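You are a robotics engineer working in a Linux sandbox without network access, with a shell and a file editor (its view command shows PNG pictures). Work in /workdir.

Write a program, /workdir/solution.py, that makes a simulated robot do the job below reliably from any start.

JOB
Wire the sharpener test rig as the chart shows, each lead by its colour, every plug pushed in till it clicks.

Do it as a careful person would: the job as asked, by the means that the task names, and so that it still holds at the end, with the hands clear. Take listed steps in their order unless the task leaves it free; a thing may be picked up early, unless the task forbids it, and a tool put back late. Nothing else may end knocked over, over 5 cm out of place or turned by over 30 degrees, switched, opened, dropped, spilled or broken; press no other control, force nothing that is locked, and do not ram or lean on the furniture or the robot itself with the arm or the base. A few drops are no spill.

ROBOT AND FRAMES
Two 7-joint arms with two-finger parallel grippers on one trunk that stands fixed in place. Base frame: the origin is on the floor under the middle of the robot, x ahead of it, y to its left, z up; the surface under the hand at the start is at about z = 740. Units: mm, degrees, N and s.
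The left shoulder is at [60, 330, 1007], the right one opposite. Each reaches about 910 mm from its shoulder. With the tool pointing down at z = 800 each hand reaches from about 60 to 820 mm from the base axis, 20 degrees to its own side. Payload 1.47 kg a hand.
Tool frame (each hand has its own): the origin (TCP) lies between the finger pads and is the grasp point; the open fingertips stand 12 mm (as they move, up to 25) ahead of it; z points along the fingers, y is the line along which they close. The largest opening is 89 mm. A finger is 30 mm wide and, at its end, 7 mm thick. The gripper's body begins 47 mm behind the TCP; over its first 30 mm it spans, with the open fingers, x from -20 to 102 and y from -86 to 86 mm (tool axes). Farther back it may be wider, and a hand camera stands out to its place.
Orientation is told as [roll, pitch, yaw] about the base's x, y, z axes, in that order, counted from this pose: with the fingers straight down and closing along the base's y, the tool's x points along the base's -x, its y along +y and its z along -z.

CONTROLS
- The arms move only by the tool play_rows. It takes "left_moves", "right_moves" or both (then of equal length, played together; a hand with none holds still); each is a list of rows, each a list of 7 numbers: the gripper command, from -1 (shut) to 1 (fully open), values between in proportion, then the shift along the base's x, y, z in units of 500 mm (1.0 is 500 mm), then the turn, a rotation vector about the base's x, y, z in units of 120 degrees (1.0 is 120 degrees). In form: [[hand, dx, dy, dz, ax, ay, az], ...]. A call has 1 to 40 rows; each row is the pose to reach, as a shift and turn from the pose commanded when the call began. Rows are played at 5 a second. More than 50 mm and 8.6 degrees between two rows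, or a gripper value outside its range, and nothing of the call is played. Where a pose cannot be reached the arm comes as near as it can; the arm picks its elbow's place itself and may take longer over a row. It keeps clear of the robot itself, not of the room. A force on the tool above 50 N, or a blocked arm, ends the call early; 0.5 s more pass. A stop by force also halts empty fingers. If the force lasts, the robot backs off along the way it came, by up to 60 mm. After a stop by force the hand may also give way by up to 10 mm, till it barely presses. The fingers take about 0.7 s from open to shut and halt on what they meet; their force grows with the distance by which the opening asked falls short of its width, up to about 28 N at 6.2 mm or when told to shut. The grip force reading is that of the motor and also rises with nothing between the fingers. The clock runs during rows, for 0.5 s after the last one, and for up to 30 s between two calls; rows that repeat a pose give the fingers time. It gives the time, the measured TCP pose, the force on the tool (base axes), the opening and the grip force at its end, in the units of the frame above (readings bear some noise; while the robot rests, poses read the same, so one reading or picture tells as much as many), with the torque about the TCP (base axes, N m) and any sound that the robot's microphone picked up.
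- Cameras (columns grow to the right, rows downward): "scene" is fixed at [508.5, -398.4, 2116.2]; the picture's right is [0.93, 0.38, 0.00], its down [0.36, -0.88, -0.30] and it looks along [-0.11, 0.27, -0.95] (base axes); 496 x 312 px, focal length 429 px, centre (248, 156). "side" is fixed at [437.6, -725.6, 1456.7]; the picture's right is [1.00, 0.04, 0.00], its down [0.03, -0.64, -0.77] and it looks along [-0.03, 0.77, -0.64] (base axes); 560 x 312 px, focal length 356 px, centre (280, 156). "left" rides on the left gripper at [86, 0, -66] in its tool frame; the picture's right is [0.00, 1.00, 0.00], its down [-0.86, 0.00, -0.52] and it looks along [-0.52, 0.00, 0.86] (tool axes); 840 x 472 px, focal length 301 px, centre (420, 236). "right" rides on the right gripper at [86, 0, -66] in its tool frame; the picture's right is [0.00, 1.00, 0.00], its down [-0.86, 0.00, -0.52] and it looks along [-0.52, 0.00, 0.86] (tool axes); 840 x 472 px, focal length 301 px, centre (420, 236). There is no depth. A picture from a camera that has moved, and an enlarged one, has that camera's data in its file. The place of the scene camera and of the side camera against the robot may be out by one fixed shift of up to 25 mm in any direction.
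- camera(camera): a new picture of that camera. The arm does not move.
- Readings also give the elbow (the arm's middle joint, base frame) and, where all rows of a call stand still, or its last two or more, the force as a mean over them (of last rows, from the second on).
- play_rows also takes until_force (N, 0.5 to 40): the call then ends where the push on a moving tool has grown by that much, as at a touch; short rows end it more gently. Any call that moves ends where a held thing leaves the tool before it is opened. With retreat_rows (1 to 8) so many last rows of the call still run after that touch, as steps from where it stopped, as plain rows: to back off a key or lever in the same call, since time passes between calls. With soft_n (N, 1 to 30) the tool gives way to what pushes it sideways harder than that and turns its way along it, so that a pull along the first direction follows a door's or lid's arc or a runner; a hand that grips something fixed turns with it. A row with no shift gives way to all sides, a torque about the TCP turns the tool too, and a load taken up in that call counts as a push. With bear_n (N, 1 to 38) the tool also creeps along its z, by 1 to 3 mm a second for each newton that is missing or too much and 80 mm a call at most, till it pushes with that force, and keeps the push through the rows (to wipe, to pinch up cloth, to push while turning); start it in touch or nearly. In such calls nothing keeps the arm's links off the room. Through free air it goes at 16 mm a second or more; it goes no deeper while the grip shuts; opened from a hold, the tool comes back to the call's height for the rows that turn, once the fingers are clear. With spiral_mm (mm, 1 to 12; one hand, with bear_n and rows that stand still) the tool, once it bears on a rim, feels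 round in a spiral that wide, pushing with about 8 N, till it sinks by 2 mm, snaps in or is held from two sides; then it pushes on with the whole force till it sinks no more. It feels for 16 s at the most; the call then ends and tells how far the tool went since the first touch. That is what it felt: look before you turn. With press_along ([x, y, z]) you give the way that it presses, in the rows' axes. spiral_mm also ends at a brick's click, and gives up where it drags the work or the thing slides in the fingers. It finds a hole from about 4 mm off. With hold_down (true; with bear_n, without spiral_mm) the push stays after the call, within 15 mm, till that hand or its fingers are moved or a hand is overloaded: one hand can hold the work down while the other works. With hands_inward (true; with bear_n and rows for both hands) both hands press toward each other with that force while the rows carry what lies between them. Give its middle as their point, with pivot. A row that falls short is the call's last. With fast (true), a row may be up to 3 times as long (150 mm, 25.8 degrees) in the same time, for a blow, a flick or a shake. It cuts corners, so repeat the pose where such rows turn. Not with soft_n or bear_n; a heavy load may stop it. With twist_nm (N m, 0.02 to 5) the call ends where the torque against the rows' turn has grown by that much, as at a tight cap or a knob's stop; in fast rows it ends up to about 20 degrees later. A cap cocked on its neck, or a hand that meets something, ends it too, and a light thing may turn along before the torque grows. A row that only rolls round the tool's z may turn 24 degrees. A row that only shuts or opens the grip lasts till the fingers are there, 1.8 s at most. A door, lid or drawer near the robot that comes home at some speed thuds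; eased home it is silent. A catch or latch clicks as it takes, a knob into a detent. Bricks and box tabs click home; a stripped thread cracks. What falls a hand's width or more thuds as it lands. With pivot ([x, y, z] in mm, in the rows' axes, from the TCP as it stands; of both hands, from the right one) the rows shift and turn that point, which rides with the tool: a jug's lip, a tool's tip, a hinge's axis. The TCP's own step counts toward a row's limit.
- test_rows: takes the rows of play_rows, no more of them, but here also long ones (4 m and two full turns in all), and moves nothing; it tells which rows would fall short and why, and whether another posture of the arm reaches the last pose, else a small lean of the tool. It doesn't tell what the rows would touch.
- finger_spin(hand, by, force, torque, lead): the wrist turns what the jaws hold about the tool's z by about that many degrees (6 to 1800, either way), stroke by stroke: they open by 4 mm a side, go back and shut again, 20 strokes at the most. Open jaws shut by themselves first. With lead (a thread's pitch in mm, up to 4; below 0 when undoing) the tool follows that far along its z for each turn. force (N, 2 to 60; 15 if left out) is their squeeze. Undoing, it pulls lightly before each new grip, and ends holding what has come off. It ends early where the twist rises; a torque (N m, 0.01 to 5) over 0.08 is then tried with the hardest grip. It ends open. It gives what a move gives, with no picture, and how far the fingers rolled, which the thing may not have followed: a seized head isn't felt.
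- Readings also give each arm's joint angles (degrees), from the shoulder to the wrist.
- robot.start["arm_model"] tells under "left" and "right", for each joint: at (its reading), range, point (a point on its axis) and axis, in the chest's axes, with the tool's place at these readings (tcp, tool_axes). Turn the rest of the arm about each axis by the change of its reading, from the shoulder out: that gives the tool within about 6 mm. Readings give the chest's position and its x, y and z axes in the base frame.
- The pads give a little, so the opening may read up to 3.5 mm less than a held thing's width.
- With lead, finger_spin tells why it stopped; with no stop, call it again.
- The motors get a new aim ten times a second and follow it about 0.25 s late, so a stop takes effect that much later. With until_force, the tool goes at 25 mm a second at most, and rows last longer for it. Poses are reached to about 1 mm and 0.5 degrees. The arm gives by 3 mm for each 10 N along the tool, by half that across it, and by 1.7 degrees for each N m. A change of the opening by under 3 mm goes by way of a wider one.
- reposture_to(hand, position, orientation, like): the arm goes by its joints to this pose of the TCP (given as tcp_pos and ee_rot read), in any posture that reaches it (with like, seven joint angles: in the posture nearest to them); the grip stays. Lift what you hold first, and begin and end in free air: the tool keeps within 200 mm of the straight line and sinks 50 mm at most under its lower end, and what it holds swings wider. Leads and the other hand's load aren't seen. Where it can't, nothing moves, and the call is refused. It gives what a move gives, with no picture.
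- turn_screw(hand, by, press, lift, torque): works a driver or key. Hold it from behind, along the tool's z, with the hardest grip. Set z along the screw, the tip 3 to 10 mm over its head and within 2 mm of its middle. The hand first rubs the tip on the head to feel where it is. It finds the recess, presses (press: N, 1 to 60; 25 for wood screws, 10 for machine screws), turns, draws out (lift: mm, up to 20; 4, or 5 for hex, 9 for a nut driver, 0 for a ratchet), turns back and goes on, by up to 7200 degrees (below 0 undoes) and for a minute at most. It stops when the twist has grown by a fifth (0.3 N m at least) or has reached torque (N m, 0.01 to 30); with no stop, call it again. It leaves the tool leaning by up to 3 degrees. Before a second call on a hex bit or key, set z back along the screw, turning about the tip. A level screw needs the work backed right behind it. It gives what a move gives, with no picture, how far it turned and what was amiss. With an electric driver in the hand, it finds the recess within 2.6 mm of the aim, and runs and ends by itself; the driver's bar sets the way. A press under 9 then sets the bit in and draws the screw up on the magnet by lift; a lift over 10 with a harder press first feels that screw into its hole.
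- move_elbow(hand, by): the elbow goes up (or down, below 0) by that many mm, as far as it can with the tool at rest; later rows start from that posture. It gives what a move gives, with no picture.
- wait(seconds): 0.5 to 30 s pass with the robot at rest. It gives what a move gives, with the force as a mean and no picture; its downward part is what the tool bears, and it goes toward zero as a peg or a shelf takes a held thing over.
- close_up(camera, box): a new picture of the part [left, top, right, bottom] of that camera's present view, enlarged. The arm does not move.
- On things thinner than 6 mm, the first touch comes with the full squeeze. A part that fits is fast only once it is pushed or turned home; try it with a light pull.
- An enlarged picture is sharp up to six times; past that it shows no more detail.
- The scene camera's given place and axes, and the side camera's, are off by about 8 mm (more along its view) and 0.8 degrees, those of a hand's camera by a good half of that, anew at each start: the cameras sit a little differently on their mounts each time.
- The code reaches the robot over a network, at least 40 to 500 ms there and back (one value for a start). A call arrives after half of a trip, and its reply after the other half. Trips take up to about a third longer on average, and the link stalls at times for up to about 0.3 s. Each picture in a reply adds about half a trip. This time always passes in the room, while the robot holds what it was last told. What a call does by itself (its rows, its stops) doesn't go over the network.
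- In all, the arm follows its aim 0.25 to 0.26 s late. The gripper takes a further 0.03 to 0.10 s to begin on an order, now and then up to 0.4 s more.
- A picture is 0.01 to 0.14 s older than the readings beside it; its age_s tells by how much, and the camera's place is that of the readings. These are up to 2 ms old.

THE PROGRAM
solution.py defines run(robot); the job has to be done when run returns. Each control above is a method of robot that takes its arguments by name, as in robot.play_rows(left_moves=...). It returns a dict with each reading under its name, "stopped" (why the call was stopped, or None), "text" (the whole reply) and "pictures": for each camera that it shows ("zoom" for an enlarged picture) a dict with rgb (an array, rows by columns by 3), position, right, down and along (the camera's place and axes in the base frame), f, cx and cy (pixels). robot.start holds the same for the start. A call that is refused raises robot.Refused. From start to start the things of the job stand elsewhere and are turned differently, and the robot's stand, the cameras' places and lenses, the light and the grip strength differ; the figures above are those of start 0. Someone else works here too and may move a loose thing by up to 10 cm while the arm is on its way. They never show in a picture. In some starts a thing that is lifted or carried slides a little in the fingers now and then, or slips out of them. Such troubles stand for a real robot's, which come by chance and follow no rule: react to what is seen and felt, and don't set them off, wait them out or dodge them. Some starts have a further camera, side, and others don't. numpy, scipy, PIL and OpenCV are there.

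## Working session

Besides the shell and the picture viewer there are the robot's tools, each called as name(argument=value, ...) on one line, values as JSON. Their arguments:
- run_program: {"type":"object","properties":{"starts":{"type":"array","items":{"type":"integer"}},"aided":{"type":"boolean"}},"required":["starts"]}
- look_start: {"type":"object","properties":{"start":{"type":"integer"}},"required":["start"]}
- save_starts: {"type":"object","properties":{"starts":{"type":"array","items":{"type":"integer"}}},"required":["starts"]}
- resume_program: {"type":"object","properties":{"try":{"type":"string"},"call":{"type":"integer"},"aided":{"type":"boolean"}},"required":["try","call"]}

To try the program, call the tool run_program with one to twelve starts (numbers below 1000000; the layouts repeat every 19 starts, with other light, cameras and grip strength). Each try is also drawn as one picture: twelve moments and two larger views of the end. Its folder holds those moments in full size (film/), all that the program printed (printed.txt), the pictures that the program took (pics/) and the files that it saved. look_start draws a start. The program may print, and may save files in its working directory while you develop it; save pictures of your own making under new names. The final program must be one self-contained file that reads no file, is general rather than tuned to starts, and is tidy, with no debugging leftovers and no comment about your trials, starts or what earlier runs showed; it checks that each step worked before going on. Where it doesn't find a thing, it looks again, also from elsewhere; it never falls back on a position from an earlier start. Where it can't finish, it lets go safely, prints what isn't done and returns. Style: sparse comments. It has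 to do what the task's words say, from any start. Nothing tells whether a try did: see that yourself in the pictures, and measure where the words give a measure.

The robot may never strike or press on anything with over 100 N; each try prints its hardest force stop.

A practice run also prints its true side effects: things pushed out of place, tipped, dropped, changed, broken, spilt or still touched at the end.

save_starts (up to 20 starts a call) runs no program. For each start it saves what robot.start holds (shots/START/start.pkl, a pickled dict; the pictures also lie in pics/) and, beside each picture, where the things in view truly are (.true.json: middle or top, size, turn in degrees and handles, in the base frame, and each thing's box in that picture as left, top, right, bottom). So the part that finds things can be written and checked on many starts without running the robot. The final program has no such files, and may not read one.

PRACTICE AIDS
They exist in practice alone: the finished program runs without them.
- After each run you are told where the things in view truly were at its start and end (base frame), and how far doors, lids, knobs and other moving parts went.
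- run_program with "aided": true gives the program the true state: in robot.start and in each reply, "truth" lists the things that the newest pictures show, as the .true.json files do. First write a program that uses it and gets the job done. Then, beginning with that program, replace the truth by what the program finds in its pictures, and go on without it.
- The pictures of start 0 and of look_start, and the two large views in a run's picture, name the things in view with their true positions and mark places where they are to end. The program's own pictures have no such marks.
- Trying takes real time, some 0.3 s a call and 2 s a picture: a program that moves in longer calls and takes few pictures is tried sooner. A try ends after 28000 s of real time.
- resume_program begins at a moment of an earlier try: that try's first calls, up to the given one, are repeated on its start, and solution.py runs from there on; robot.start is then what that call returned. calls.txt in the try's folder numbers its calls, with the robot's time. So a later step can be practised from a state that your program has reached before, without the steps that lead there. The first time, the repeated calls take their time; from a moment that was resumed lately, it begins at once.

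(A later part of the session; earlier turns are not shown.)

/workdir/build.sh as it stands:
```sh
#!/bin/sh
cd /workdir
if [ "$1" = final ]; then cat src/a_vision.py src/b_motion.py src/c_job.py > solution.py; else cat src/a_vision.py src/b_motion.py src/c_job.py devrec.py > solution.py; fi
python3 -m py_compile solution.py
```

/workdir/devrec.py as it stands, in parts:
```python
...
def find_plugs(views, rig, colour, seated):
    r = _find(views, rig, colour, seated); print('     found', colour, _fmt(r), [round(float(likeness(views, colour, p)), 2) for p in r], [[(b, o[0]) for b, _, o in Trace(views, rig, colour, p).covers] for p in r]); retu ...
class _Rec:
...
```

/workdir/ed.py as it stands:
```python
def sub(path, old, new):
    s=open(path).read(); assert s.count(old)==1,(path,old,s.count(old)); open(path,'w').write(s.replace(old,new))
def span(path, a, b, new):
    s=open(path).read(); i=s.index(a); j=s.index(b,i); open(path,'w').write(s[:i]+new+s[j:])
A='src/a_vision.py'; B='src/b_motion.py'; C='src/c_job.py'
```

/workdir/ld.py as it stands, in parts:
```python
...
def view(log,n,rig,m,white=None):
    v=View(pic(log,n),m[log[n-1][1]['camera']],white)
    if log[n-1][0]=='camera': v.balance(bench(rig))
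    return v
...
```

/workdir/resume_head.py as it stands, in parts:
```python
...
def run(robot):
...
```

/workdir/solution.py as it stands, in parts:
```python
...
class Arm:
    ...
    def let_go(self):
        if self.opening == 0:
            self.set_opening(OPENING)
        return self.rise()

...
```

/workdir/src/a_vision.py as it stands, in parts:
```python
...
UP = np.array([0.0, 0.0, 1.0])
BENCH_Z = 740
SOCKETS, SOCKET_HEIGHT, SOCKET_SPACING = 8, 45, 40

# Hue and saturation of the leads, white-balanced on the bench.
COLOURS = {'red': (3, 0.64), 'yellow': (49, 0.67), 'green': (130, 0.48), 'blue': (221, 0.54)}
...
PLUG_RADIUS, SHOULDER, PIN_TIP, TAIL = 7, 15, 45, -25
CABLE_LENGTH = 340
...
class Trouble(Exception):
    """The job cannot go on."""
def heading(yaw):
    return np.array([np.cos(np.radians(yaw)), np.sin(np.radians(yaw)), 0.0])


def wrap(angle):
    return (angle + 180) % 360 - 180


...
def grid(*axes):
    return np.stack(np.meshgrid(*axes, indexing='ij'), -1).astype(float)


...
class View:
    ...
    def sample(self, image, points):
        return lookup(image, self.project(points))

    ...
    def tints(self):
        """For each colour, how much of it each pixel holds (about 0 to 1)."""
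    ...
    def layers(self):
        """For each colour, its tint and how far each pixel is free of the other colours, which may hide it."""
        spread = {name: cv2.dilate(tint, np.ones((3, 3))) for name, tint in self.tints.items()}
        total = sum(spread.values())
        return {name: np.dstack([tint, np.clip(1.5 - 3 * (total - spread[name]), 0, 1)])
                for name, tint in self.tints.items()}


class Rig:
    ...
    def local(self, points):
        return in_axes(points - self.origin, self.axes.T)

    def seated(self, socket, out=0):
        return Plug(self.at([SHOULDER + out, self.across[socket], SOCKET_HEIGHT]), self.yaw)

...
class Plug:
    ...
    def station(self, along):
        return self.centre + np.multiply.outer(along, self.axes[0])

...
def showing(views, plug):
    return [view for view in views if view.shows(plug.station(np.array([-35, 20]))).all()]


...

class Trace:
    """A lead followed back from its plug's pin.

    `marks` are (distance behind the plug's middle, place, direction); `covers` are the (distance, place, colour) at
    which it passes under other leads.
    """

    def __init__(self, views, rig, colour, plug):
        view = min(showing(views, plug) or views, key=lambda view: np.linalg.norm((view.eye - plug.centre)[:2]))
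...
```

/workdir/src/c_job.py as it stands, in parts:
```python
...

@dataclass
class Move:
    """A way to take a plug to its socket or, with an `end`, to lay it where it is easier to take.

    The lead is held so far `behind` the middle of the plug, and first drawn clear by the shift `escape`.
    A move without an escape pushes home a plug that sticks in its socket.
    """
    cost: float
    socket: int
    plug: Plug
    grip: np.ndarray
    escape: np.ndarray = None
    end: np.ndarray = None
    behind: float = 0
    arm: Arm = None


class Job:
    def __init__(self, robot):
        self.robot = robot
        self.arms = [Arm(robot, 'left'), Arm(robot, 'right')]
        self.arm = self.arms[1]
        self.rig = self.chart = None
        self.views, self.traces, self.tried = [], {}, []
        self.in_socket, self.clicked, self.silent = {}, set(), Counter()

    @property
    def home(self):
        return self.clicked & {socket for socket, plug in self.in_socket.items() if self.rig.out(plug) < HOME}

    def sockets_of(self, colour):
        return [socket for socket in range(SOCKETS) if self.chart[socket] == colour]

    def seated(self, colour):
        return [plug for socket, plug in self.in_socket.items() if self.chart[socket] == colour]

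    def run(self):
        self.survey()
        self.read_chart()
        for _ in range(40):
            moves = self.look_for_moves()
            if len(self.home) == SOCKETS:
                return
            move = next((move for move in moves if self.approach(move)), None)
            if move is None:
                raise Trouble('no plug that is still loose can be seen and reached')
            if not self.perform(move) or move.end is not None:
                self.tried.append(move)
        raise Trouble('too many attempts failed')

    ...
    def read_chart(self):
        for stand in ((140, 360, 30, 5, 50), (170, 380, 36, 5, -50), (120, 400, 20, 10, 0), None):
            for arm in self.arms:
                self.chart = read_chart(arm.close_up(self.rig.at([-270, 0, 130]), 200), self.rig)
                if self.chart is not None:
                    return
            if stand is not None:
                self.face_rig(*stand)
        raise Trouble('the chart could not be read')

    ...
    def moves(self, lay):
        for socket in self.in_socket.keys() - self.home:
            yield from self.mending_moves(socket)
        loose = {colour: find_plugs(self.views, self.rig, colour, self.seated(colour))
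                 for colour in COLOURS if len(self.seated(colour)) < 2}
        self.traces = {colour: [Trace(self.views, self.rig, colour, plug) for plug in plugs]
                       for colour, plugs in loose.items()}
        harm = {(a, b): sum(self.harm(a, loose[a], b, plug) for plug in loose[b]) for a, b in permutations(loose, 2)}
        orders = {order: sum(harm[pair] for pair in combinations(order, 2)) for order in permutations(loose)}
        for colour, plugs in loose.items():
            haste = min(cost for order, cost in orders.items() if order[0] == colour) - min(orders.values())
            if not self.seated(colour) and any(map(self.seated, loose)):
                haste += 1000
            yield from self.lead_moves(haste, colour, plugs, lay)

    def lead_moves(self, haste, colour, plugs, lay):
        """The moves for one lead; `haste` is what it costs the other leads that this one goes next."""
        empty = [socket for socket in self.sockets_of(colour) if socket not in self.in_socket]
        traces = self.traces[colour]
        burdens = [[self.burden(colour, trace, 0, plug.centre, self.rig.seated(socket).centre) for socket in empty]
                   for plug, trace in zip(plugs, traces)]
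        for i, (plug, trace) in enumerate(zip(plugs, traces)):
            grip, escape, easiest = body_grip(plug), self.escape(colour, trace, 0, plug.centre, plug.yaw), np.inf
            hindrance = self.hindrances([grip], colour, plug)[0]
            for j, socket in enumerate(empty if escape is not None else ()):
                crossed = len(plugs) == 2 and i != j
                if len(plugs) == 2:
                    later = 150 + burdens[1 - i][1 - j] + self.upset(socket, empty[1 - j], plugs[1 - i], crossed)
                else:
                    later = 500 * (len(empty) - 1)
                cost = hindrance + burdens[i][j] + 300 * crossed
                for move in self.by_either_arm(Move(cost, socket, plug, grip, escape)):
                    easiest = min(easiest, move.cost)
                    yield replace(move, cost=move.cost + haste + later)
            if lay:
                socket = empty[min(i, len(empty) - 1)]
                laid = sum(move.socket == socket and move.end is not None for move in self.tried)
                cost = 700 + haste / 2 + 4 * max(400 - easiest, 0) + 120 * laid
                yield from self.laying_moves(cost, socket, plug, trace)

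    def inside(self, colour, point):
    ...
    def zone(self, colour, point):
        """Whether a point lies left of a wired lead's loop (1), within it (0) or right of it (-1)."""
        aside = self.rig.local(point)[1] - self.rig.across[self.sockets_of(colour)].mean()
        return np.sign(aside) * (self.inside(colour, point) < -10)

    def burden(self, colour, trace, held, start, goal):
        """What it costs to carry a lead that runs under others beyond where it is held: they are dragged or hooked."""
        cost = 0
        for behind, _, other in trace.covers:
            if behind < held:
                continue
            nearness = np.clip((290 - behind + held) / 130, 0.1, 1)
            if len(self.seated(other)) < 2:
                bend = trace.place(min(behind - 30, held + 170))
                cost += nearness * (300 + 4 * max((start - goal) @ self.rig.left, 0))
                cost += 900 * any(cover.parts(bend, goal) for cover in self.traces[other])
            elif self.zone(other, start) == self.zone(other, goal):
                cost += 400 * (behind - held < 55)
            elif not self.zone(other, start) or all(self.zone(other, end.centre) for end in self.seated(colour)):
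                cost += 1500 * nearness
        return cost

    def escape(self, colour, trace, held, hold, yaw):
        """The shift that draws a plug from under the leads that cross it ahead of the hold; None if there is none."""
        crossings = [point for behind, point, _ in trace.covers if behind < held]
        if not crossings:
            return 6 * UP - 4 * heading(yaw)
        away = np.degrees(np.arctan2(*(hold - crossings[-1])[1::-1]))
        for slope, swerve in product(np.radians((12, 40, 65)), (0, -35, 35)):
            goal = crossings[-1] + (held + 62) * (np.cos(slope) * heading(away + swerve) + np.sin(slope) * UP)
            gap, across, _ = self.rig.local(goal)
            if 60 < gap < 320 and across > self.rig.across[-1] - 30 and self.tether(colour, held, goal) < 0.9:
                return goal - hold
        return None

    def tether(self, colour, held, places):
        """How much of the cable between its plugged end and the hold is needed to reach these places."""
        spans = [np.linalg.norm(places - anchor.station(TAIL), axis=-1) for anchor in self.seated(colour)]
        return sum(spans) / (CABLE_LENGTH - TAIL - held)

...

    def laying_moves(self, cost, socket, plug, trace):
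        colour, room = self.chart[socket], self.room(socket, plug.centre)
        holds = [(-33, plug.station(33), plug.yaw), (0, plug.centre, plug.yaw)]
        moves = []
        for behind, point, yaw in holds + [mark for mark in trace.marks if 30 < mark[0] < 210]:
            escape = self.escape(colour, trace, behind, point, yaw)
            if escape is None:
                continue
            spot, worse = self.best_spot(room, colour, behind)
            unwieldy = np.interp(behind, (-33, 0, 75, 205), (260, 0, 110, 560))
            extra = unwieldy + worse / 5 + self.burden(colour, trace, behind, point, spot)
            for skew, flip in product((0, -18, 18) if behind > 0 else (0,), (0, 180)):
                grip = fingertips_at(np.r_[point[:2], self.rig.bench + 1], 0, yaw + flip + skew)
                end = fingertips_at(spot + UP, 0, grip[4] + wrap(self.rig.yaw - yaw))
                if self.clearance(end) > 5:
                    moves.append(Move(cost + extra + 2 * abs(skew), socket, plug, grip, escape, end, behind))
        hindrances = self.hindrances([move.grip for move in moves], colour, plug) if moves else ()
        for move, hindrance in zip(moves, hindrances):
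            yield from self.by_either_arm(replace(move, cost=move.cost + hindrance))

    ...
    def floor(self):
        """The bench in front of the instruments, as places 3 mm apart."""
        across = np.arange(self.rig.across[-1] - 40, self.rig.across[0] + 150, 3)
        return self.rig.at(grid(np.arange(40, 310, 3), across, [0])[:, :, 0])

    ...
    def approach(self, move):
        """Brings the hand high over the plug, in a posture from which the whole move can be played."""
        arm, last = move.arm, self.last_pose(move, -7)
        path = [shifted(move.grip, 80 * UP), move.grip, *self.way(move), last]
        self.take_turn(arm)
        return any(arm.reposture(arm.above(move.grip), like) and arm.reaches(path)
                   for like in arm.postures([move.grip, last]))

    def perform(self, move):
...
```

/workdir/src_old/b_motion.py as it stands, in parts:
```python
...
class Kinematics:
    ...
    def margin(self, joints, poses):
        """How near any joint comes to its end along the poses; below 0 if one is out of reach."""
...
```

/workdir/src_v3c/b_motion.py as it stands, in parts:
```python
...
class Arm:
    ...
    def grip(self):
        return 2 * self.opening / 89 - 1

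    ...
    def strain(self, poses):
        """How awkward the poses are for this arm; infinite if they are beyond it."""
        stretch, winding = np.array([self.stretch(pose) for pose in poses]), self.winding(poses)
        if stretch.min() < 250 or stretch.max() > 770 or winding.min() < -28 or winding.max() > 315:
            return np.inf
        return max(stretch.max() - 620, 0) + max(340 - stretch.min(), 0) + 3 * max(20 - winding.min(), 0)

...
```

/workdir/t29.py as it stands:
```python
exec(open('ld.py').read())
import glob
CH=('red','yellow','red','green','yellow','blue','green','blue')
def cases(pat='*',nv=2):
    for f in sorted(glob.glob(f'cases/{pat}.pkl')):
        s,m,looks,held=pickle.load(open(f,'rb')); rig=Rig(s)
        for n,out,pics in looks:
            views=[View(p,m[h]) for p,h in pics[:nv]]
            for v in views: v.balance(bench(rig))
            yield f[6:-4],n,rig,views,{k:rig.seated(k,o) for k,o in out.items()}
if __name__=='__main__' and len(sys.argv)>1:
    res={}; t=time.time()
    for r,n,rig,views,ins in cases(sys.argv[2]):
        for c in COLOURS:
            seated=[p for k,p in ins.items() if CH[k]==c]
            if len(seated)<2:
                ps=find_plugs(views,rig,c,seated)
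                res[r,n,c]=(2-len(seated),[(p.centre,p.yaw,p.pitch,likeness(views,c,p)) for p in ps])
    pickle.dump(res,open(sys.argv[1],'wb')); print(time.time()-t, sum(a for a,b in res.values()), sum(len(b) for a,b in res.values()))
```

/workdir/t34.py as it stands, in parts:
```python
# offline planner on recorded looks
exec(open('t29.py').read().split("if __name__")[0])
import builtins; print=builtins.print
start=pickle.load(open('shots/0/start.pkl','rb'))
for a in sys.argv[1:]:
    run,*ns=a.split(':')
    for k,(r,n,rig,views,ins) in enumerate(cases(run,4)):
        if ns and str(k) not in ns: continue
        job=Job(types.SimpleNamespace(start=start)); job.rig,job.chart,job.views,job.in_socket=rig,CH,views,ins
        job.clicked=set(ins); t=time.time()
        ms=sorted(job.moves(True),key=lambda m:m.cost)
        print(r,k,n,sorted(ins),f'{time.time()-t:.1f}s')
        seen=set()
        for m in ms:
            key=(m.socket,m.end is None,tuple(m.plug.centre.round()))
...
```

View /workdir/v/a.png

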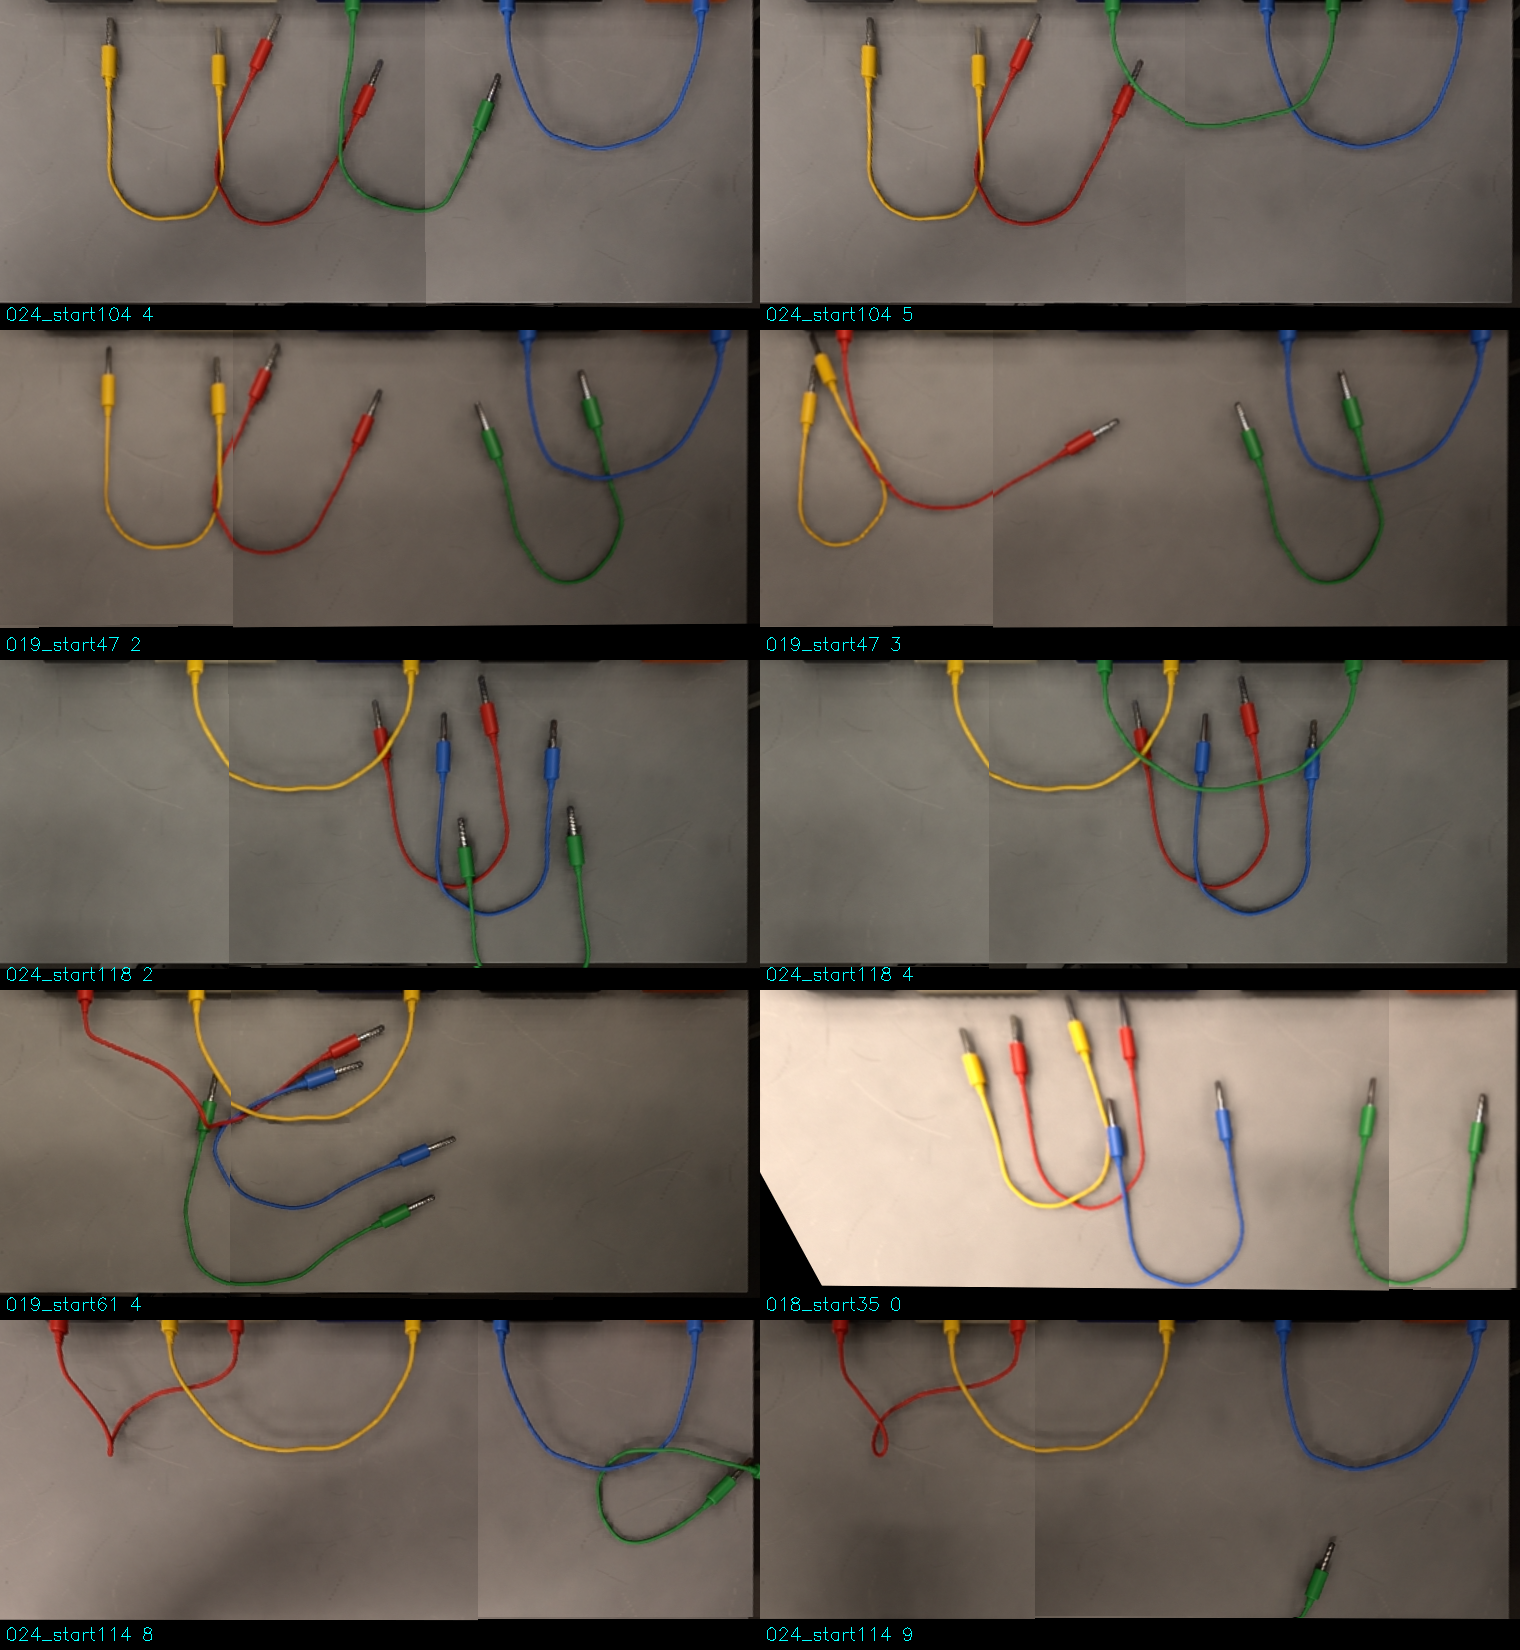

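```bash
cd /workdir && cp -r src src_v3d && cat > /tmp/e1.py <<'EOF'
exec(open('ed.py').read())
sub(A,"""BENCH_Z = 740
SOCKETS, SOCKET_HEIGHT, SOCKET_SPACING = 8, 45, 40
""","""BENCH_Z, BENCH_DEPTH, BENCH_END = 740, 295, 60
SOCKETS, SOCKET_HEIGHT, SOCKET_SPACING = 8, 45, 40
""")
sub(A,"""    def seated(self, socket, out=0):
        return Plug(""","""    def margin(self, point):
        \"\"\"How far a point is from the bench's front edge and from its end beyond the last socket.\"\"\"
        gap, across, _ = self.local(point)
        return min(BENCH_DEPTH - gap, across - self.across[-1] + BENCH_END)

    def seated(self, socket, out=0):
        return Plug(""")
s=open(A).read(); i=s.index('class Trace:')
open(A,'w').write(s[:i]+'''@dataclass
class Trace:
    """A lead followed back from its plug's pin.

    `marks` are (distance behind the plug's middle, place, direction); `covers` are the (distance, place, colour) at
    which it passes under other leads.
    """
    marks: list
    covers: list

    def place(self, behind):
        return min(self.marks, key=lambda mark: abs(mark[0] - behind))[1]

    def parts(self, a, b):
        """Whether the lead runs between these two places."""
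        x, y = (b - a)[:2]
        along, aside = ((np.array([mark[1] for mark in self.marks]) - a)[:, :2] @ [[x, -y], [y, x]]).T
        return ((aside[:-1] * aside[1:] < 0) & (along[1:] > 0) & (along[1:] < x * x + y * y)).any()

    def backwards(self):
        """The same cable counted from its other plug, which is taken to be covered from where the trace ends."""
        length = CABLE_LENGTH - 2 * TAIL
        marks = [(length - behind, point, yaw + 180) for behind, point, yaw in self.marks[::-1] if behind > 50]
        covers = [(length - behind, point, other) for behind, point, other in self.covers[::-1]]
        return Trace(marks[1:], [(behind, point, None) for behind, point, _ in marks[:1]] + covers)


def follow_lead(view, rig, colour, plug):
    marks = [(behind, plug.station(-behind), plug.yaw) for behind in range(-PIN_TIP, 1 - TAIL, 10)]
    behind, point, yaw = marks[-1]
    while behind < CABLE_LENGTH - 30 and rig.margin(point) > 0:
        point = np.r_[point[:2], max(point[2] - 2, rig.bench + 3)]
        bends = np.arange(-36, 37, 3)
        rays = point - np.array([heading(yaw + bend) for bend in bends])[:, None] * np.arange(4, 19, 2)[:, None]
        tint, free = cv2.split(view.sample(view.layers[colour], rays))
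        scores = (tint + 0.25 * (1 - free) * (tint < 0.3)).mean(1) - 0.002 * abs(bends)
        if scores.max() < 0.2 or tint.max() < 0.2:
            break
        yaw += bends[scores.argmax()]
        behind, point = behind + 10, point - 10 * heading(yaw)
        marks.append((behind, point, yaw))
    covers = []
    for behind, point, yaw in marks[1:]:
        strip = point + grid(np.arange(11), [-1, 0, 1]) @ np.array([heading(yaw), heading(yaw + 90)])
        own = view.sample(view.tints[colour], strip).max(1)
        for other in COLOURS.keys() - {colour}:
            hidden = (own < 0.3) & (view.sample(view.tints[other], strip).min(1) > 0.35)
            if hidden.any():
                covers = [cover for cover in covers if cover[::2] != (behind - 10, other)] + [(behind, point, other)]
    return Trace(marks, covers)


def trace_lead(views, rig, colour, plug):
    """Follows a lead in the nearest view; the other views add covers on its cable that this one misses."""
    views = sorted(showing(views, plug) or views, key=lambda view: np.linalg.norm((view.eye - plug.centre)[:2]))
    trace, *others = [follow_lead(view, rig, colour, plug) for view in views]
    for behind, point, other in (cover for seen in others for cover in seen.covers):
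        known = any(abs(behind - cover[0]) < 45 and other == cover[2] for cover in trace.covers)
        if behind > 30 and not known and np.linalg.norm(trace.place(behind) - point) < 10:
            trace.covers.append((behind, point, other))
    trace.covers.sort(key=first)
    return trace
''')
sub(C,"[Trace(self.views, self.rig, colour, plug) for plug in plugs]","[trace_lead(self.views, self.rig, colour, plug) for plug in plugs]")
sub('devrec.py',"Trace(views, rig, colour, p).covers","trace_lead(views, rig, colour, p).covers")
sub(C,"self.views, self.traces, self.tried = [], {}, []","self.views, self.traces, self.tried, self.barred = [], {}, [], []")
span(C,"            move = next((move for move in moves if self.approach(move)), None)","        raise Trouble('too many","""            if not moves:
                raise Trouble('no plug that is still loose can be seen and reached')
            for move in [move for move in moves[:8] if move.cost < moves[0].cost + 300]:
                if self.approach(move):
                    if not self.perform(move) or move.end is not None:
                        self.tried.append(move)
                    break
                self.barred.append(move)
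""")
sub(C,"""    behind: float = 0
    arm: Arm = None
""","""    behind: float = 0
    arm: Arm = None

    def repeats(self, other):
        same = self.arm is other.arm and self.socket == other.socket and (self.end is None) == (other.end is None)
        return same and np.linalg.norm(self.grip[:3] - other.grip[:3]) < 5 and abs(wrap(self.grip - other.grip)[4]) < 9
""")
span(C,"        for arm in self.arms:\n            total = cost + arm.strain","    def laying_moves","""        for arm in self.arms:
            move = replace(move, cost=cost + arm.strain(poses) + 30 * (arm is not self.arm), arm=arm)
            if move.cost < np.inf and not any(map(move.repeats, self.barred)):
                yield move

""")
sub(C,"""                cost += nearness * (300 + 4 * max((start - goal) @ self.rig.left, 0))
                cost += 900 * any(cover.parts(bend, goal) for cover in self.traces[other])
""","""                before, after = (any(cover.parts(bend, end) for cover in self.traces[other]) for end in (start, goal))
                cost += nearness * (300 + 4 * max((start - goal) @ self.rig.left, 0)) + 900 * (after and not before)
""")
sub(C,"""            gap, across, _ = self.rig.local(goal)
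            if 60 < gap < 320 and across > self.rig.across[-1] - 30 and self.tether(colour, held, goal) < 0.9:
""","""            if self.rig.local(goal)[0] > 60 and self.rig.margin(goal) > 30 and self.tether(colour, held, goal) < 0.9:
""")
sub(C,"""                laid = sum(move.socket == socket and move.end is not None for move in self.tried)
                cost = 700 + haste / 2 + 4 * max(400 - easiest, 0) + 120 * laid
                yield from self.laying_moves(cost, socket, plug, trace)
""","""                holds = [(-33, plug.station(33), plug.yaw), (0, plug.centre, plug.yaw)]
                holds += [mark for mark in trace.marks if 30 < mark[0] < 210]
                yield from self.laying_moves(700 + haste / 2 + 4 * max(400 - easiest, 0), socket, plug, trace, holds)
        if lay and len(plugs) + len(self.seated(colour)) == 1:
            yield from self.hauling_moves(empty[-1], (plugs + self.seated(colour))[0])

    def hauling_moves(self, socket, known):
        \"\"\"A plug that is nowhere to be seen is drawn out by its cable, which is followed from the other end.\"\"\"
        trace = trace_lead(self.views, self.rig, self.chart[socket], known).backwards()
        if trace.marks:
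            behind, point, yaw = trace.marks[0]
            yield from self.laying_moves(1500, socket, Plug(point + behind * heading(yaw), yaw), trace, trace.marks[:8])
""")
span(C,"    def laying_moves(self, cost","            spot, worse","""    def laying_moves(self, cost, socket, plug, trace, holds):
        colour, room = self.chart[socket], self.room(socket, plug.centre)
        cost += 120 * sum(move.socket == socket and move.end is not None for move in self.tried)
        moves = []
        for behind, point, yaw in holds:
            escape = self.escape(colour, trace, behind, point, yaw)
            if escape is None or self.rig.margin(point) < 0:
                continue
""")
sub(C,"np.arange(self.rig.across[-1] - 40, self.rig.across[0] + 150, 3)","np.arange(self.rig.across[-1] - 40, self.rig.across[0] + 150, 3)")
EOF
python3 /tmp/e1.py && ./build.sh && cat ld.py | head -30; awk 'length>120' src/*.py; python3 t34.py 024_start114:2:3:8:9:10 024_start104:2:5 024_start118:2:4; rm -f trace.txt
```

```text
import pickle, time, types, sys
from PIL import Image
exec(open('solution.py').read())
find_plugs=_find
def load(r): return pickle.load(open(f'runs/{r}/log.pkl','rb'))
def pic(log,n):
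    name,kw,r,t=log[n-1]; p=r['pictures']; return p.get('zoom') or p[kw['camera']]
def calib(r):
    import os
    f=f'runs/{r}/cal.pkl'
    if os.path.exists(f): s,m=pickle.load(open(f,'rb')); return Rig(s),m
    start,log=load(r)
    shots=[(kw['camera'], x['pictures'][kw['camera']]) for n,kw,x,t in log[:13] if n=='camera']
    s=find_sockets([View(p) for _,p in shots[:2]])
    _,m,ok=calibrate(shots,s,{'left':np.zeros(6),'right':np.zeros(6)})
    s=find_sockets([View(p,m[h]) for h,p in shots[:2]+shots[-2:]])
    rig,m,ok=calibrate(shots,s,m); pickle.dump((rig.sockets,m),open(f,'wb')); return rig,m
def bench(rig): return rig.at(grid(np.arange(30, 290, 10), np.arange(-320, 400, 10), [0])[:, :, 0])
def view(log,n,rig,m,white=None):
    v=View(pic(log,n),m[log[n-1][1]['camera']],white)
    if log[n-1][0]=='camera': v.balance(bench(rig))
    return v
def cams(log,a,b): return [(i+1,l[0],l[1]['camera']) for i,l in enumerate(log) if a<=i+1<=b and l[0] in('camera','close_up')]
def save(name,*imgs,cols=2):
    h=max(i.shape[0] for i in imgs); w=max(i.shape[1] for i in imgs)
    out=np.zeros((h*((len(imgs)+cols-1)//cols),w*cols,3),np.uint8)
    for k,i in enumerate(imgs):
        if i.ndim==2: i=np.dstack([np.clip(i*200,0,255).astype(np.uint8)]*3)
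        out[k//cols*h:k//cols*h+i.shape[0],k%cols*w:k%cols*w+i.shape[1]]=i
    Image.fromarray(out).save('v/'+name+'.png')
024_start114 2 103 [1, 4] 13.0s
     Move(1009 left s7 <[ 429.1 -139.7  747.6] y20 p0.7> LAY b115 grip [ 321.4 -179.1  765.8    0.     8.4] end [295.3 -49.8 765.8   0.   -0.1] ESC[-54.4 -98.5 113.8])
     Move(1214 right s0 <[453.7  23.6 747.3] y11 p0.6> LAY b75 grip [379.8  10.7 765.8   0.   10.7] end [336.  211.1 765.8   0.   -0.1] ESC[-112.5  -18.3   28.5])
     Move(1360 right s2 <[473.3 -84.7 747.3] y11 p0.7> LAY b205 grip [ 310.6  -39.6  765.8    0.  -103.1] end [241.4  70.2 765.8   0.   -0.1] ESC[ 17.3 240.8  55.5])
     Move(1860 right s7 <[389.2 -38.1 747.6] y23 p0.1> )
024_start114 3 133 [1, 4, 7] 8.4s
     Move(206 left s5 <[393.2 -64.2 748. ] y72 p1.8> )
     Move(1626 right s0 <[454.1  23.5 747.4] y11 p0.0> LAY b75 grip [380.2  11.1 765.8   0.    7.7] end [336.  211.1 765.8   0.   -0.1] ESC[-113.   -15.4   28.5])
     Move(1643 right s5 <[393.2 -64.2 748. ] y72 p1.8> LAY b0 grip [393.2 -64.2 765.8   0.  251.9] end [ 403.2 -145.9  765.8    0.   179.9])
     Move(1920 right s2 <[473.5 -84.6 747.4] y11 p1.6> LAY b125 grip [ 350.2 -100.1  765.8    0.   -10. ] end [241.4  70.2 765.8   0.   -0.1] ESC[-89.1  80.7 120.2])
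024_start114 8 291 [0, 1, 2, 4, 5, 7] 4.1s
     Move(1287 left s6 <[ 370.8 -390.3  744.9] y-107 p-9.5> LAY b195 grip [ 354.5 -222.   765.8    0.    -7.5] end [313.2 -94.9 765.8   0.   -0.1] ESC[-85.7  23.1 232.9])
     Move(1555 right s3 <[ 354.1 -344.4  747.6] y-46 p0.3> LAY b165 grip [ 346.8 -222.4  765.8    0.  -171.5] end [313.3 -67.9 765.8   0.   -0.1])
     Move(2538 right s3 <[ 354.1 -344.4  747.6] y-46 p0.3> )
     Move(2810 right s3 <[ 370.8 -390.3  744.9] y-107 p-9.5> )
024_start114 9 322 [0, 1, 2, 4, 5, 7] 1.6s
024_start114 10 372 [0, 1, 2, 3, 4, 5, 7] 1.9s
     Move(1775 right s6 <[121.4 -12.6 742.8] y186 p0.0> LAY b115 grip [235.8  -0.7 765.8   0.  185.9] end [313.3 -34.9 765.8   0.  359.9] ESC[161.1  25.4  36.8])
024_start104 2 105 [5, 7] 10.8s
     Move(907 left s3 <[ 413.  -170.   747.1] y19 p0.5> )
     Move(945 right s6 <[ 441.8 -267.7  747.2] y16 p0.6> )
     Move(1106 right s4 <[454.3 107.6 747.9] y1 p-1.2> LAY b145 grip [315.6 125.9 766.    0.  -46.9] end [313.8 -88.8 766.    0.   -0. ] ESC[-39.2 182.4  43. ])
     Move(1233 right s0 <[470.9  65.7 747.1] y-24 p0.2> LAY b175 grip [310.6  88.9 766.    0.  222.5] end [314.  169.2 766.    0.  180. ] ESC[ -48.7 -129.4  152.3])
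024_start104 5 209 [3, 5, 6, 7] 8.2s
     Move(919 right s2 <[424.1 -36.8 747.6] y-23 p0.8> LAY b35 grip [392.2 -22.6 766.    0.  -26.1] end [372.4  28.1 766.    0.   -0. ] ESC[-41.1  18.1  22.7])
     Move(1110 right s4 <[454.1 107.7 748.3] y1 p-1.7> LAY b145 grip [315.5 126.6 766.    0.  -46.9] end [310.9  31.2 766.    0.   -0. ] ESC[-34.2 183.4  43. ])
     Move(1232 right s0 <[470.3  65.8 747.6] y-24 p0.4> LAY b175 grip [310.5  89.1 766.    0.  222.2] end [314.  169.2 766.    0.  180. ] ESC[ -49.1 -123.2  152.3])
     Move(1320 right s4 <[454.1 107.7 748.3] y1 p-1.7> )
024_start118 2 103 [1, 4] 9.8s
     Move(1197 right s6 <[ 384.6 -249.6  745.9] y7 p0.5> )
     Move(1243 right s3 <[ 373.2 -139.6  746.9] y7 p-1.6> LAY b0 grip [ 373.2 -139.6  765.2    0.     6.6] end [381.7 -22.2 765.2   0.    0. ])
     Move(1370 right s0 <[491.  -55.8 746.5] y11 p1.0> LAY b45 grip [446.8 -64.1 765.2   0.    8.3] end [413.1 184.8 765.2   0.    0. ] ESC[-73.5 -13.3  26.3])
     Move(1527 right s3 <[ 384.6 -249.6  745.9] y7 p0.5> )
024_start118 4 179 [1, 3, 4, 6] 12.0s
     Move(989 right s7 <[ 470.8 -225.9  746.5] y-2 p0.7> LAY b35 grip [ 435.8 -224.8  765.2    0.   178.3] end [ 422.3 -304.2  765.2    0.   180. ] ESC[-44.9   1.4  22.6])
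     Move(1037 right s5 <[ 477.6 -115.6  746.7] y-4 p0.0> LAY b65 grip [ 412.8 -110.5  765.2    0.   173. ] end [ 392.3 -280.2  765.2    0.   180. ] ESC[-93.9   8.3  28.9])
     Move(1095 right s0 <[490.8 -55.9 746.1] y11 p-0.1> LAY b65 grip [426.8 -67.1 765.2   0.    7.9] end [395.1 184.8 765.2   0.    0. ] ESC[-73.2 -12.5  30.3])
     Move(1230 right s5 <[ 477.6 -115.6  746.7] y-4 p0.0> )
```

```bash
cd /workdir && cat > /tmp/e2.py <<'EOF'
exec(open('ed.py').read())
span(C,"                bend = trace.place(min(behind - 30","            elif self.zone(other, start) == self.zone","""                bend = trace.place(behind - 30)
                before, after = (any(cover.parts(bend, end) for cover in self.traces[other]) for end in (start, goal))
                cost += nearness * (300 + 4 * max((start - goal) @ self.rig.left, 0) + 900 * (after and not before))
""")
EOF
python3 /tmp/e2.py && ./build.sh && python3 t34.py 024_start114:2 019_start57:2 024_start95:2 024_start104:2:5 024_start118:2:4 019_start61:2; grep -n "#322" runs/024_start114/trace.txt; cat t36.py; rm -f trace.txt
```

```text
024_start114 2 103 [1, 4] 11.9s
     Move(960 right s7 <[389.2 -38.1 747.6] y23 p0.1> )
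     Move(979 right s5 <[ 429.1 -139.7  747.6] y20 p0.7> )
     Move(1009 left s7 <[ 429.1 -139.7  747.6] y20 p0.7> LAY b115 grip [ 321.4 -179.1  765.8    0.     8.4] end [295.3 -49.8 765.8   0.   -0.1] ESC[-54.4 -98.5 113.8])
     Move(1214 right s0 <[453.7  23.6 747.3] y11 p0.6> LAY b75 grip [379.8  10.7 765.8   0.   10.7] end [336.  211.1 765.8   0.   -0.1] ESC[-112.5  -18.3   28.5])
019_start57 2 100 [1, 4] 11.3s
     Move(961 right s7 <[390.  -37.6 747.3] y23 p0.6> )
     Move(980 right s5 <[ 430.  -139.2  747.1] y20 p0.8> )
     Move(1007 left s7 <[ 430.  -139.2  747.1] y20 p0.8> LAY b115 grip [ 322.3 -178.5  766.     0.     8.3] end [295.9 -50.3 766.    0.    0. ] ESC[-56.2 -97.4 113.8])
     Move(1214 right s0 <[454.4  24.2 747.3] y11 p0.8> LAY b75 grip [380.5  11.6 766.    0.    7.9] end [336.3 210.8 766.    0.    0. ] ESC[-112.9  -15.7   28.5])
024_start95 2 99 [1, 4] 10.9s
     Move(960 right s7 <[388.8 -37.8 746.3] y22 p0.5> )
     Move(979 right s5 <[ 428.6 -139.6  746.2] y20 p0.9> )
     Move(1009 left s7 <[ 428.6 -139.6  746.2] y20 p0.9> LAY b115 grip [ 320.8 -178.8  764.9    0.     8.2] end [295.2 -49.8 764.9   0.    0. ] ESC[-54.6 -98.4 113.8])
     Move(1214 right s0 <[453.2  24.  746.4] y11 p1.0> LAY b75 grip [379.3  11.1 764.9   0.   10.7] end [335.7 211.2 764.9   0.    0. ] ESC[-102.8  -15.8   28.5])
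024_start104 2 105 [5, 7] 12.6s
     Move(907 left s3 <[ 413.  -170.   747.1] y19 p0.5> )
     Move(945 right s6 <[ 441.8 -267.7  747.2] y16 p0.6> )
     Move(958 right s2 <[470.9  65.7 747.1] y-24 p0.2> )
     Move(988 left s0 <[424.7 -37.1 746.9] y-23 p0.2> )
024_start104 5 209 [3, 5, 6, 7] 9.7s
     Move(919 right s2 <[424.1 -36.8 747.6] y-23 p0.8> LAY b35 grip [392.2 -22.6 766.    0.  -26.1] end [372.4  28.1 766.    0.   -0. ] ESC[-41.1  18.1  22.7])
     Move(957 right s2 <[470.3  65.8 747.6] y-24 p0.4> )
     Move(1110 right s4 <[454.1 107.7 748.3] y1 p-1.7> LAY b145 grip [315.5 126.6 766.    0.  -46.9] end [310.9  31.2 766.    0.   -0. ] ESC[-34.2 183.4  43. ])
     Move(1232 right s0 <[470.3  65.8 747.6] y-24 p0.4> LAY b175 grip [310.5  89.1 766.    0.  222.2] end [314.  169.2 766.    0.  180. ] ESC[ -49.1 -123.2  152.3])
024_start118 2 103 [1, 4] 12.0s
     Move(1197 right s6 <[ 384.6 -249.6  745.9] y7 p0.5> )
     Move(1243 right s3 <[ 373.2 -139.6  746.9] y7 p-1.6> LAY b0 grip [ 373.2 -139.6  765.2    0.     6.6] end [381.7 -22.2 765.2   0.    0. ])
     Move(1370 right s0 <[491.  -55.8 746.5] y11 p1.0> LAY b45 grip [446.8 -64.1 765.2   0.    8.3] end [413.1 184.8 765.2   0.    0. ] ESC[-73.5 -13.3  26.3])
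     Move(1527 right s3 <[ 384.6 -249.6  745.9] y7 p0.5> )
024_start118 4 179 [1, 3, 4, 6] 15.4s
     Move(989 right s7 <[ 470.8 -225.9  746.5] y-2 p0.7> LAY b35 grip [ 435.8 -224.8  765.2    0.   178.3] end [ 422.3 -304.2  765.2    0.   180. ] ESC[-44.9   1.4  22.6])
     Move(1037 right s5 <[ 477.6 -115.6  746.7] y-4 p0.0> LAY b65 grip [ 412.8 -110.5  765.2    0.   173. ] end [ 392.3 -280.2  765.2    0.   180. ] ESC[-93.9   8.3  28.9])
     Move(1095 right s0 <[490.8 -55.9 746.1] y11 p-0.1> LAY b65 grip [426.8 -67.1 765.2   0.    7.9] end [395.1 184.8 765.2   0.    0. ] ESC[-73.2 -12.5  30.3])
     Move(1230 right s5 <[ 477.6 -115.6  746.7] y-4 p0.0> )
019_start61 2 100 [1, 4] 11.0s
     Move(1189 right s6 <[ 385.  -249.7  748.4] y7 p0.7> )
     Move(1227 right s3 <[ 373.6 -140.2  748.6] y7 p-0.6> LAY b0 grip [ 373.6 -140.2  766.1    0.     7.2] end [381.8 -25.2 766.1   0.   -0. ])
     Move(1370 right s0 <[491.6 -56.7 747.8] y11 p0.7> LAY b45 grip [447.3 -64.6 766.1   0.    7.8] end [413.4 184.7 766.1   0.   -0. ] ESC[-73.6 -12.7  26.4])
     Move(1519 right s3 <[ 385.  -249.7  748.4] y7 p0.7> )
159:--- 630s #322 home [0, 1, 2, 4, 5, 7] out {0: 0.3, 1: 0.1, 2: 0.0, 4: 1.1, 5: 1.2, 7: 1.0} 6 views
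# planner with and without the hook cost
exec(open('t29.py').read().split("if __name__")[0])
import builtins; print=builtins.print
from multiprocessing import Pool
start=pickle.load(open('shots/0/start.pkl','rb'))
parts=Trace.parts
def one(run):
    out=[]
    for k,(r,n,rig,views,ins) in enumerate(cases(run,4)):
        best=[]
        hit=[]
        for on in (1,0):
            if not on and not any(hit): best.insert(0,best[0]); break
            Trace.parts=(lambda s,a,b: hit.append(parts(s,a,b)) or hit[-1]) if on else (lambda s,a,b: False)
            job=Job(types.SimpleNamespace(start=start)); job.rig,job.chart,job.views,job.in_socket=rig,CH,views,ins
            job.clicked=set(ins)
            ms=sorted(job.moves(True),key=lambda m:m.cost)
            best.insert(0,_fmt(ms[0])[:170] if ms else None)
        if best[0]!=best[1]: out.append(f'{r} L{int(r.split("start")[1])%19} {k} #{n} {sorted(ins)}\n    old {best[0]}\n    new {best[1]}')
    return out
runs=[f[6:-4] for f in sorted(glob.glob('cases/01[89]*.pkl'))]
with Pool(2) as p:
    for o in p.imap(one,runs):
        for l in o: print(l, flush=True)
```

```bash
cd /workdir && cat resume_head.py exp9.py && tail -8 runs/024_start114/calls.txt && grep -n "^---" runs/024_start114/trace.txt | tail -3 && diff <(cat src/a_vision.py src/b_motion.py src/c_job.py devrec.py) solution.py && echo same
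```

```text
def _resume(robot, old):
    start, log = _pickle.load(open(f'/workdir/runs/{old}/log.pkl', 'rb'))
    now = robot.start
    merged = dict(start); merged.update({k: v for k, v in now.items() if k != 'pictures'})
    rec = _Rec(robot); rec.start = merged
    job = Job(rec)
    sockets, mounts = _pickle.load(open(f'/workdir/runs/{old}/cal.pkl', 'rb'))
    job.rig = Rig(sockets); job.chart = ('red', 'yellow', 'red', 'green', 'yellow', 'blue', 'green', 'blue')
    for arm in job.arms:
        arm.mount = mounts[arm.hand]
        p = next(r['pictures'][arm.hand] for n, kw, r, t in log if n == 'camera' and kw['camera'] == arm.hand)
        v = View(p, arm.mount); v.balance(job.bench_points); arm.white = v.white
        arm.opening = 0 if arm.width < 16 else 20 if arm.width < 30 else 89
    return rec, job
def run(robot):
    rec, job = _resume(robot, OLD)
    try:
        body(rec, job)
    except Exception:
        print(_tb.format_exc())
    finally:
        print('real', round(_time.time() - rec.t0), 'robot', round(_NOW[0]), dict(_STAT))
        open('trace.txt', 'w').write('\n'.join(_OUT) + '\n')
        _pickle.dump((rec.start, rec.log), open('log.pkl', 'wb'))
OLD = '019_start52'
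def body(rec, job):
    arm = min(job.arms, key=lambda a: a.width)
    inward = job.rig.inward
    def show(tag): _bi.print(tag, arm.pose, 'F', arm.force, 'w', arm.width, 'clicked', arm.clicked)
    show('start')
    for dist in (22, 45, 45):
        arm.clicked = False
        x0 = arm.position[0]
        arm.shift(-dist * inward, 20, until_force=25); show('pulled')
        if dist > 30:
            seat = job.enter(arm, 7); show('entered')
        for k in range(22):
            load = -arm.force @ inward
            if load > (15 if arm.clicked else 19): break
            arm.shift(2.5 * inward + 0.25 * (arm.force + load * inward), 15)
        show('pushed')
        arm.shift(-max(load, 0) / 2.5 * inward, 25); show('ease')
    arm.let_go()
365 713.2 s camera
366 719.7 s reposture_to
367 722.9 s reposture_to
368 724.1 s wait
369 724.2 s camera
370 726.8 s reposture_to
371 728.0 s wait
372 728.1 s camera
147:--- 553s #291 home [0, 1, 2, 4, 5, 7] out {0: 0.4, 1: -0.1, 2: -0.1, 4: 1.0, 5: 0.9, 7: 0.3} 4 views
159:--- 630s #322 home [0, 1, 2, 4, 5, 7] out {0: 0.3, 1: 0.1, 2: 0.0, 4: 1.1, 5: 1.2, 7: 1.0} 6 views
177:--- 728s #372 home [0, 1, 2, 3, 4, 5, 7] out {0: 0.5, 1: 0.1, 2: 0.2, 3: 0.9, 4: 1.3, 5: 1.3, 7: 1.2} 8 views
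same
```

```bash
cd /workdir && cat > exp10.py <<'EOF'
OLD = '024_start114'
def body(rec, job):
    job.clicked = {0, 1, 2, 3, 4, 5, 7}
    job.survey = job.read_chart = lambda: None
    job.run()
    for arm in job.arms: arm.let_go()
EOF
./build.sh; cat resume_head.py exp10.py >> solution.py
```

```text
(no output)
```

resume_program(try="024_start114", call=372)

```text
start 114: the program ran to its end; ended at 1021 s after 157 calls; force stops 0; side effects: none; picture: runs/025_start114/film.png
truly, at the start (base frame, mm): red lead middle [366.0, -48.0, 743.0]; red plug middle [464.0, 25.0, 747.0], turned -80.0 degrees; red plug middle [484.0, -83.0, 747.0], turned -80.0 degrees; yellow lead middle [331.0, 145.0, 743.0]; yellow plug middle [386.0, 254.0, 747.0], turned -54.0 degrees; yellow plug middle [451.0, 165.0, 747.0], turned -54.0 degrees; green lead middle [311.0, -200.0, 744.0]; green plug middle [435.0, -206.0, 747.0], turned -115.0 degrees; green plug middle [380.0, -299.0, 747.0], turned -120.0 degrees; blue lead middle [317.0, -124.0, 746.0]; blue plug middle [399.0, -34.0, 747.0], turned -68.0 degrees; blue plug middle [439.0, -136.0, 747.0], turned -70.0 degrees
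truly, at the end (base frame, mm): red lead middle [439.0, 227.0, 769.0]; red plug middle [520.0, 130.0, 785.0], turned -90.0 degrees; red plug middle [520.0, 290.0, 785.0], turned -90.0 degrees; yellow lead middle [426.0, 79.0, 769.0]; yellow plug middle [520.0, 190.0, 785.0], turned -90.0 degrees; yellow plug middle [520.0, -30.0, 785.0], turned -90.0 degrees; green lead middle [437.0, -79.0, 774.0]; green plug middle [520.0, -195.0, 785.0], turned -90.0 degrees; green plug middle [520.0, 30.0, 785.0], turned -92.0 degrees; blue lead middle [421.0, -223.0, 761.0]; blue plug middle [520.0, -135.0, 785.0], turned -90.0 degrees; blue plug middle [520.0, -310.0, 785.0], turned -90.0 degrees
real 542 robot 1021 {'approach': 5, 'snap': 3}
```

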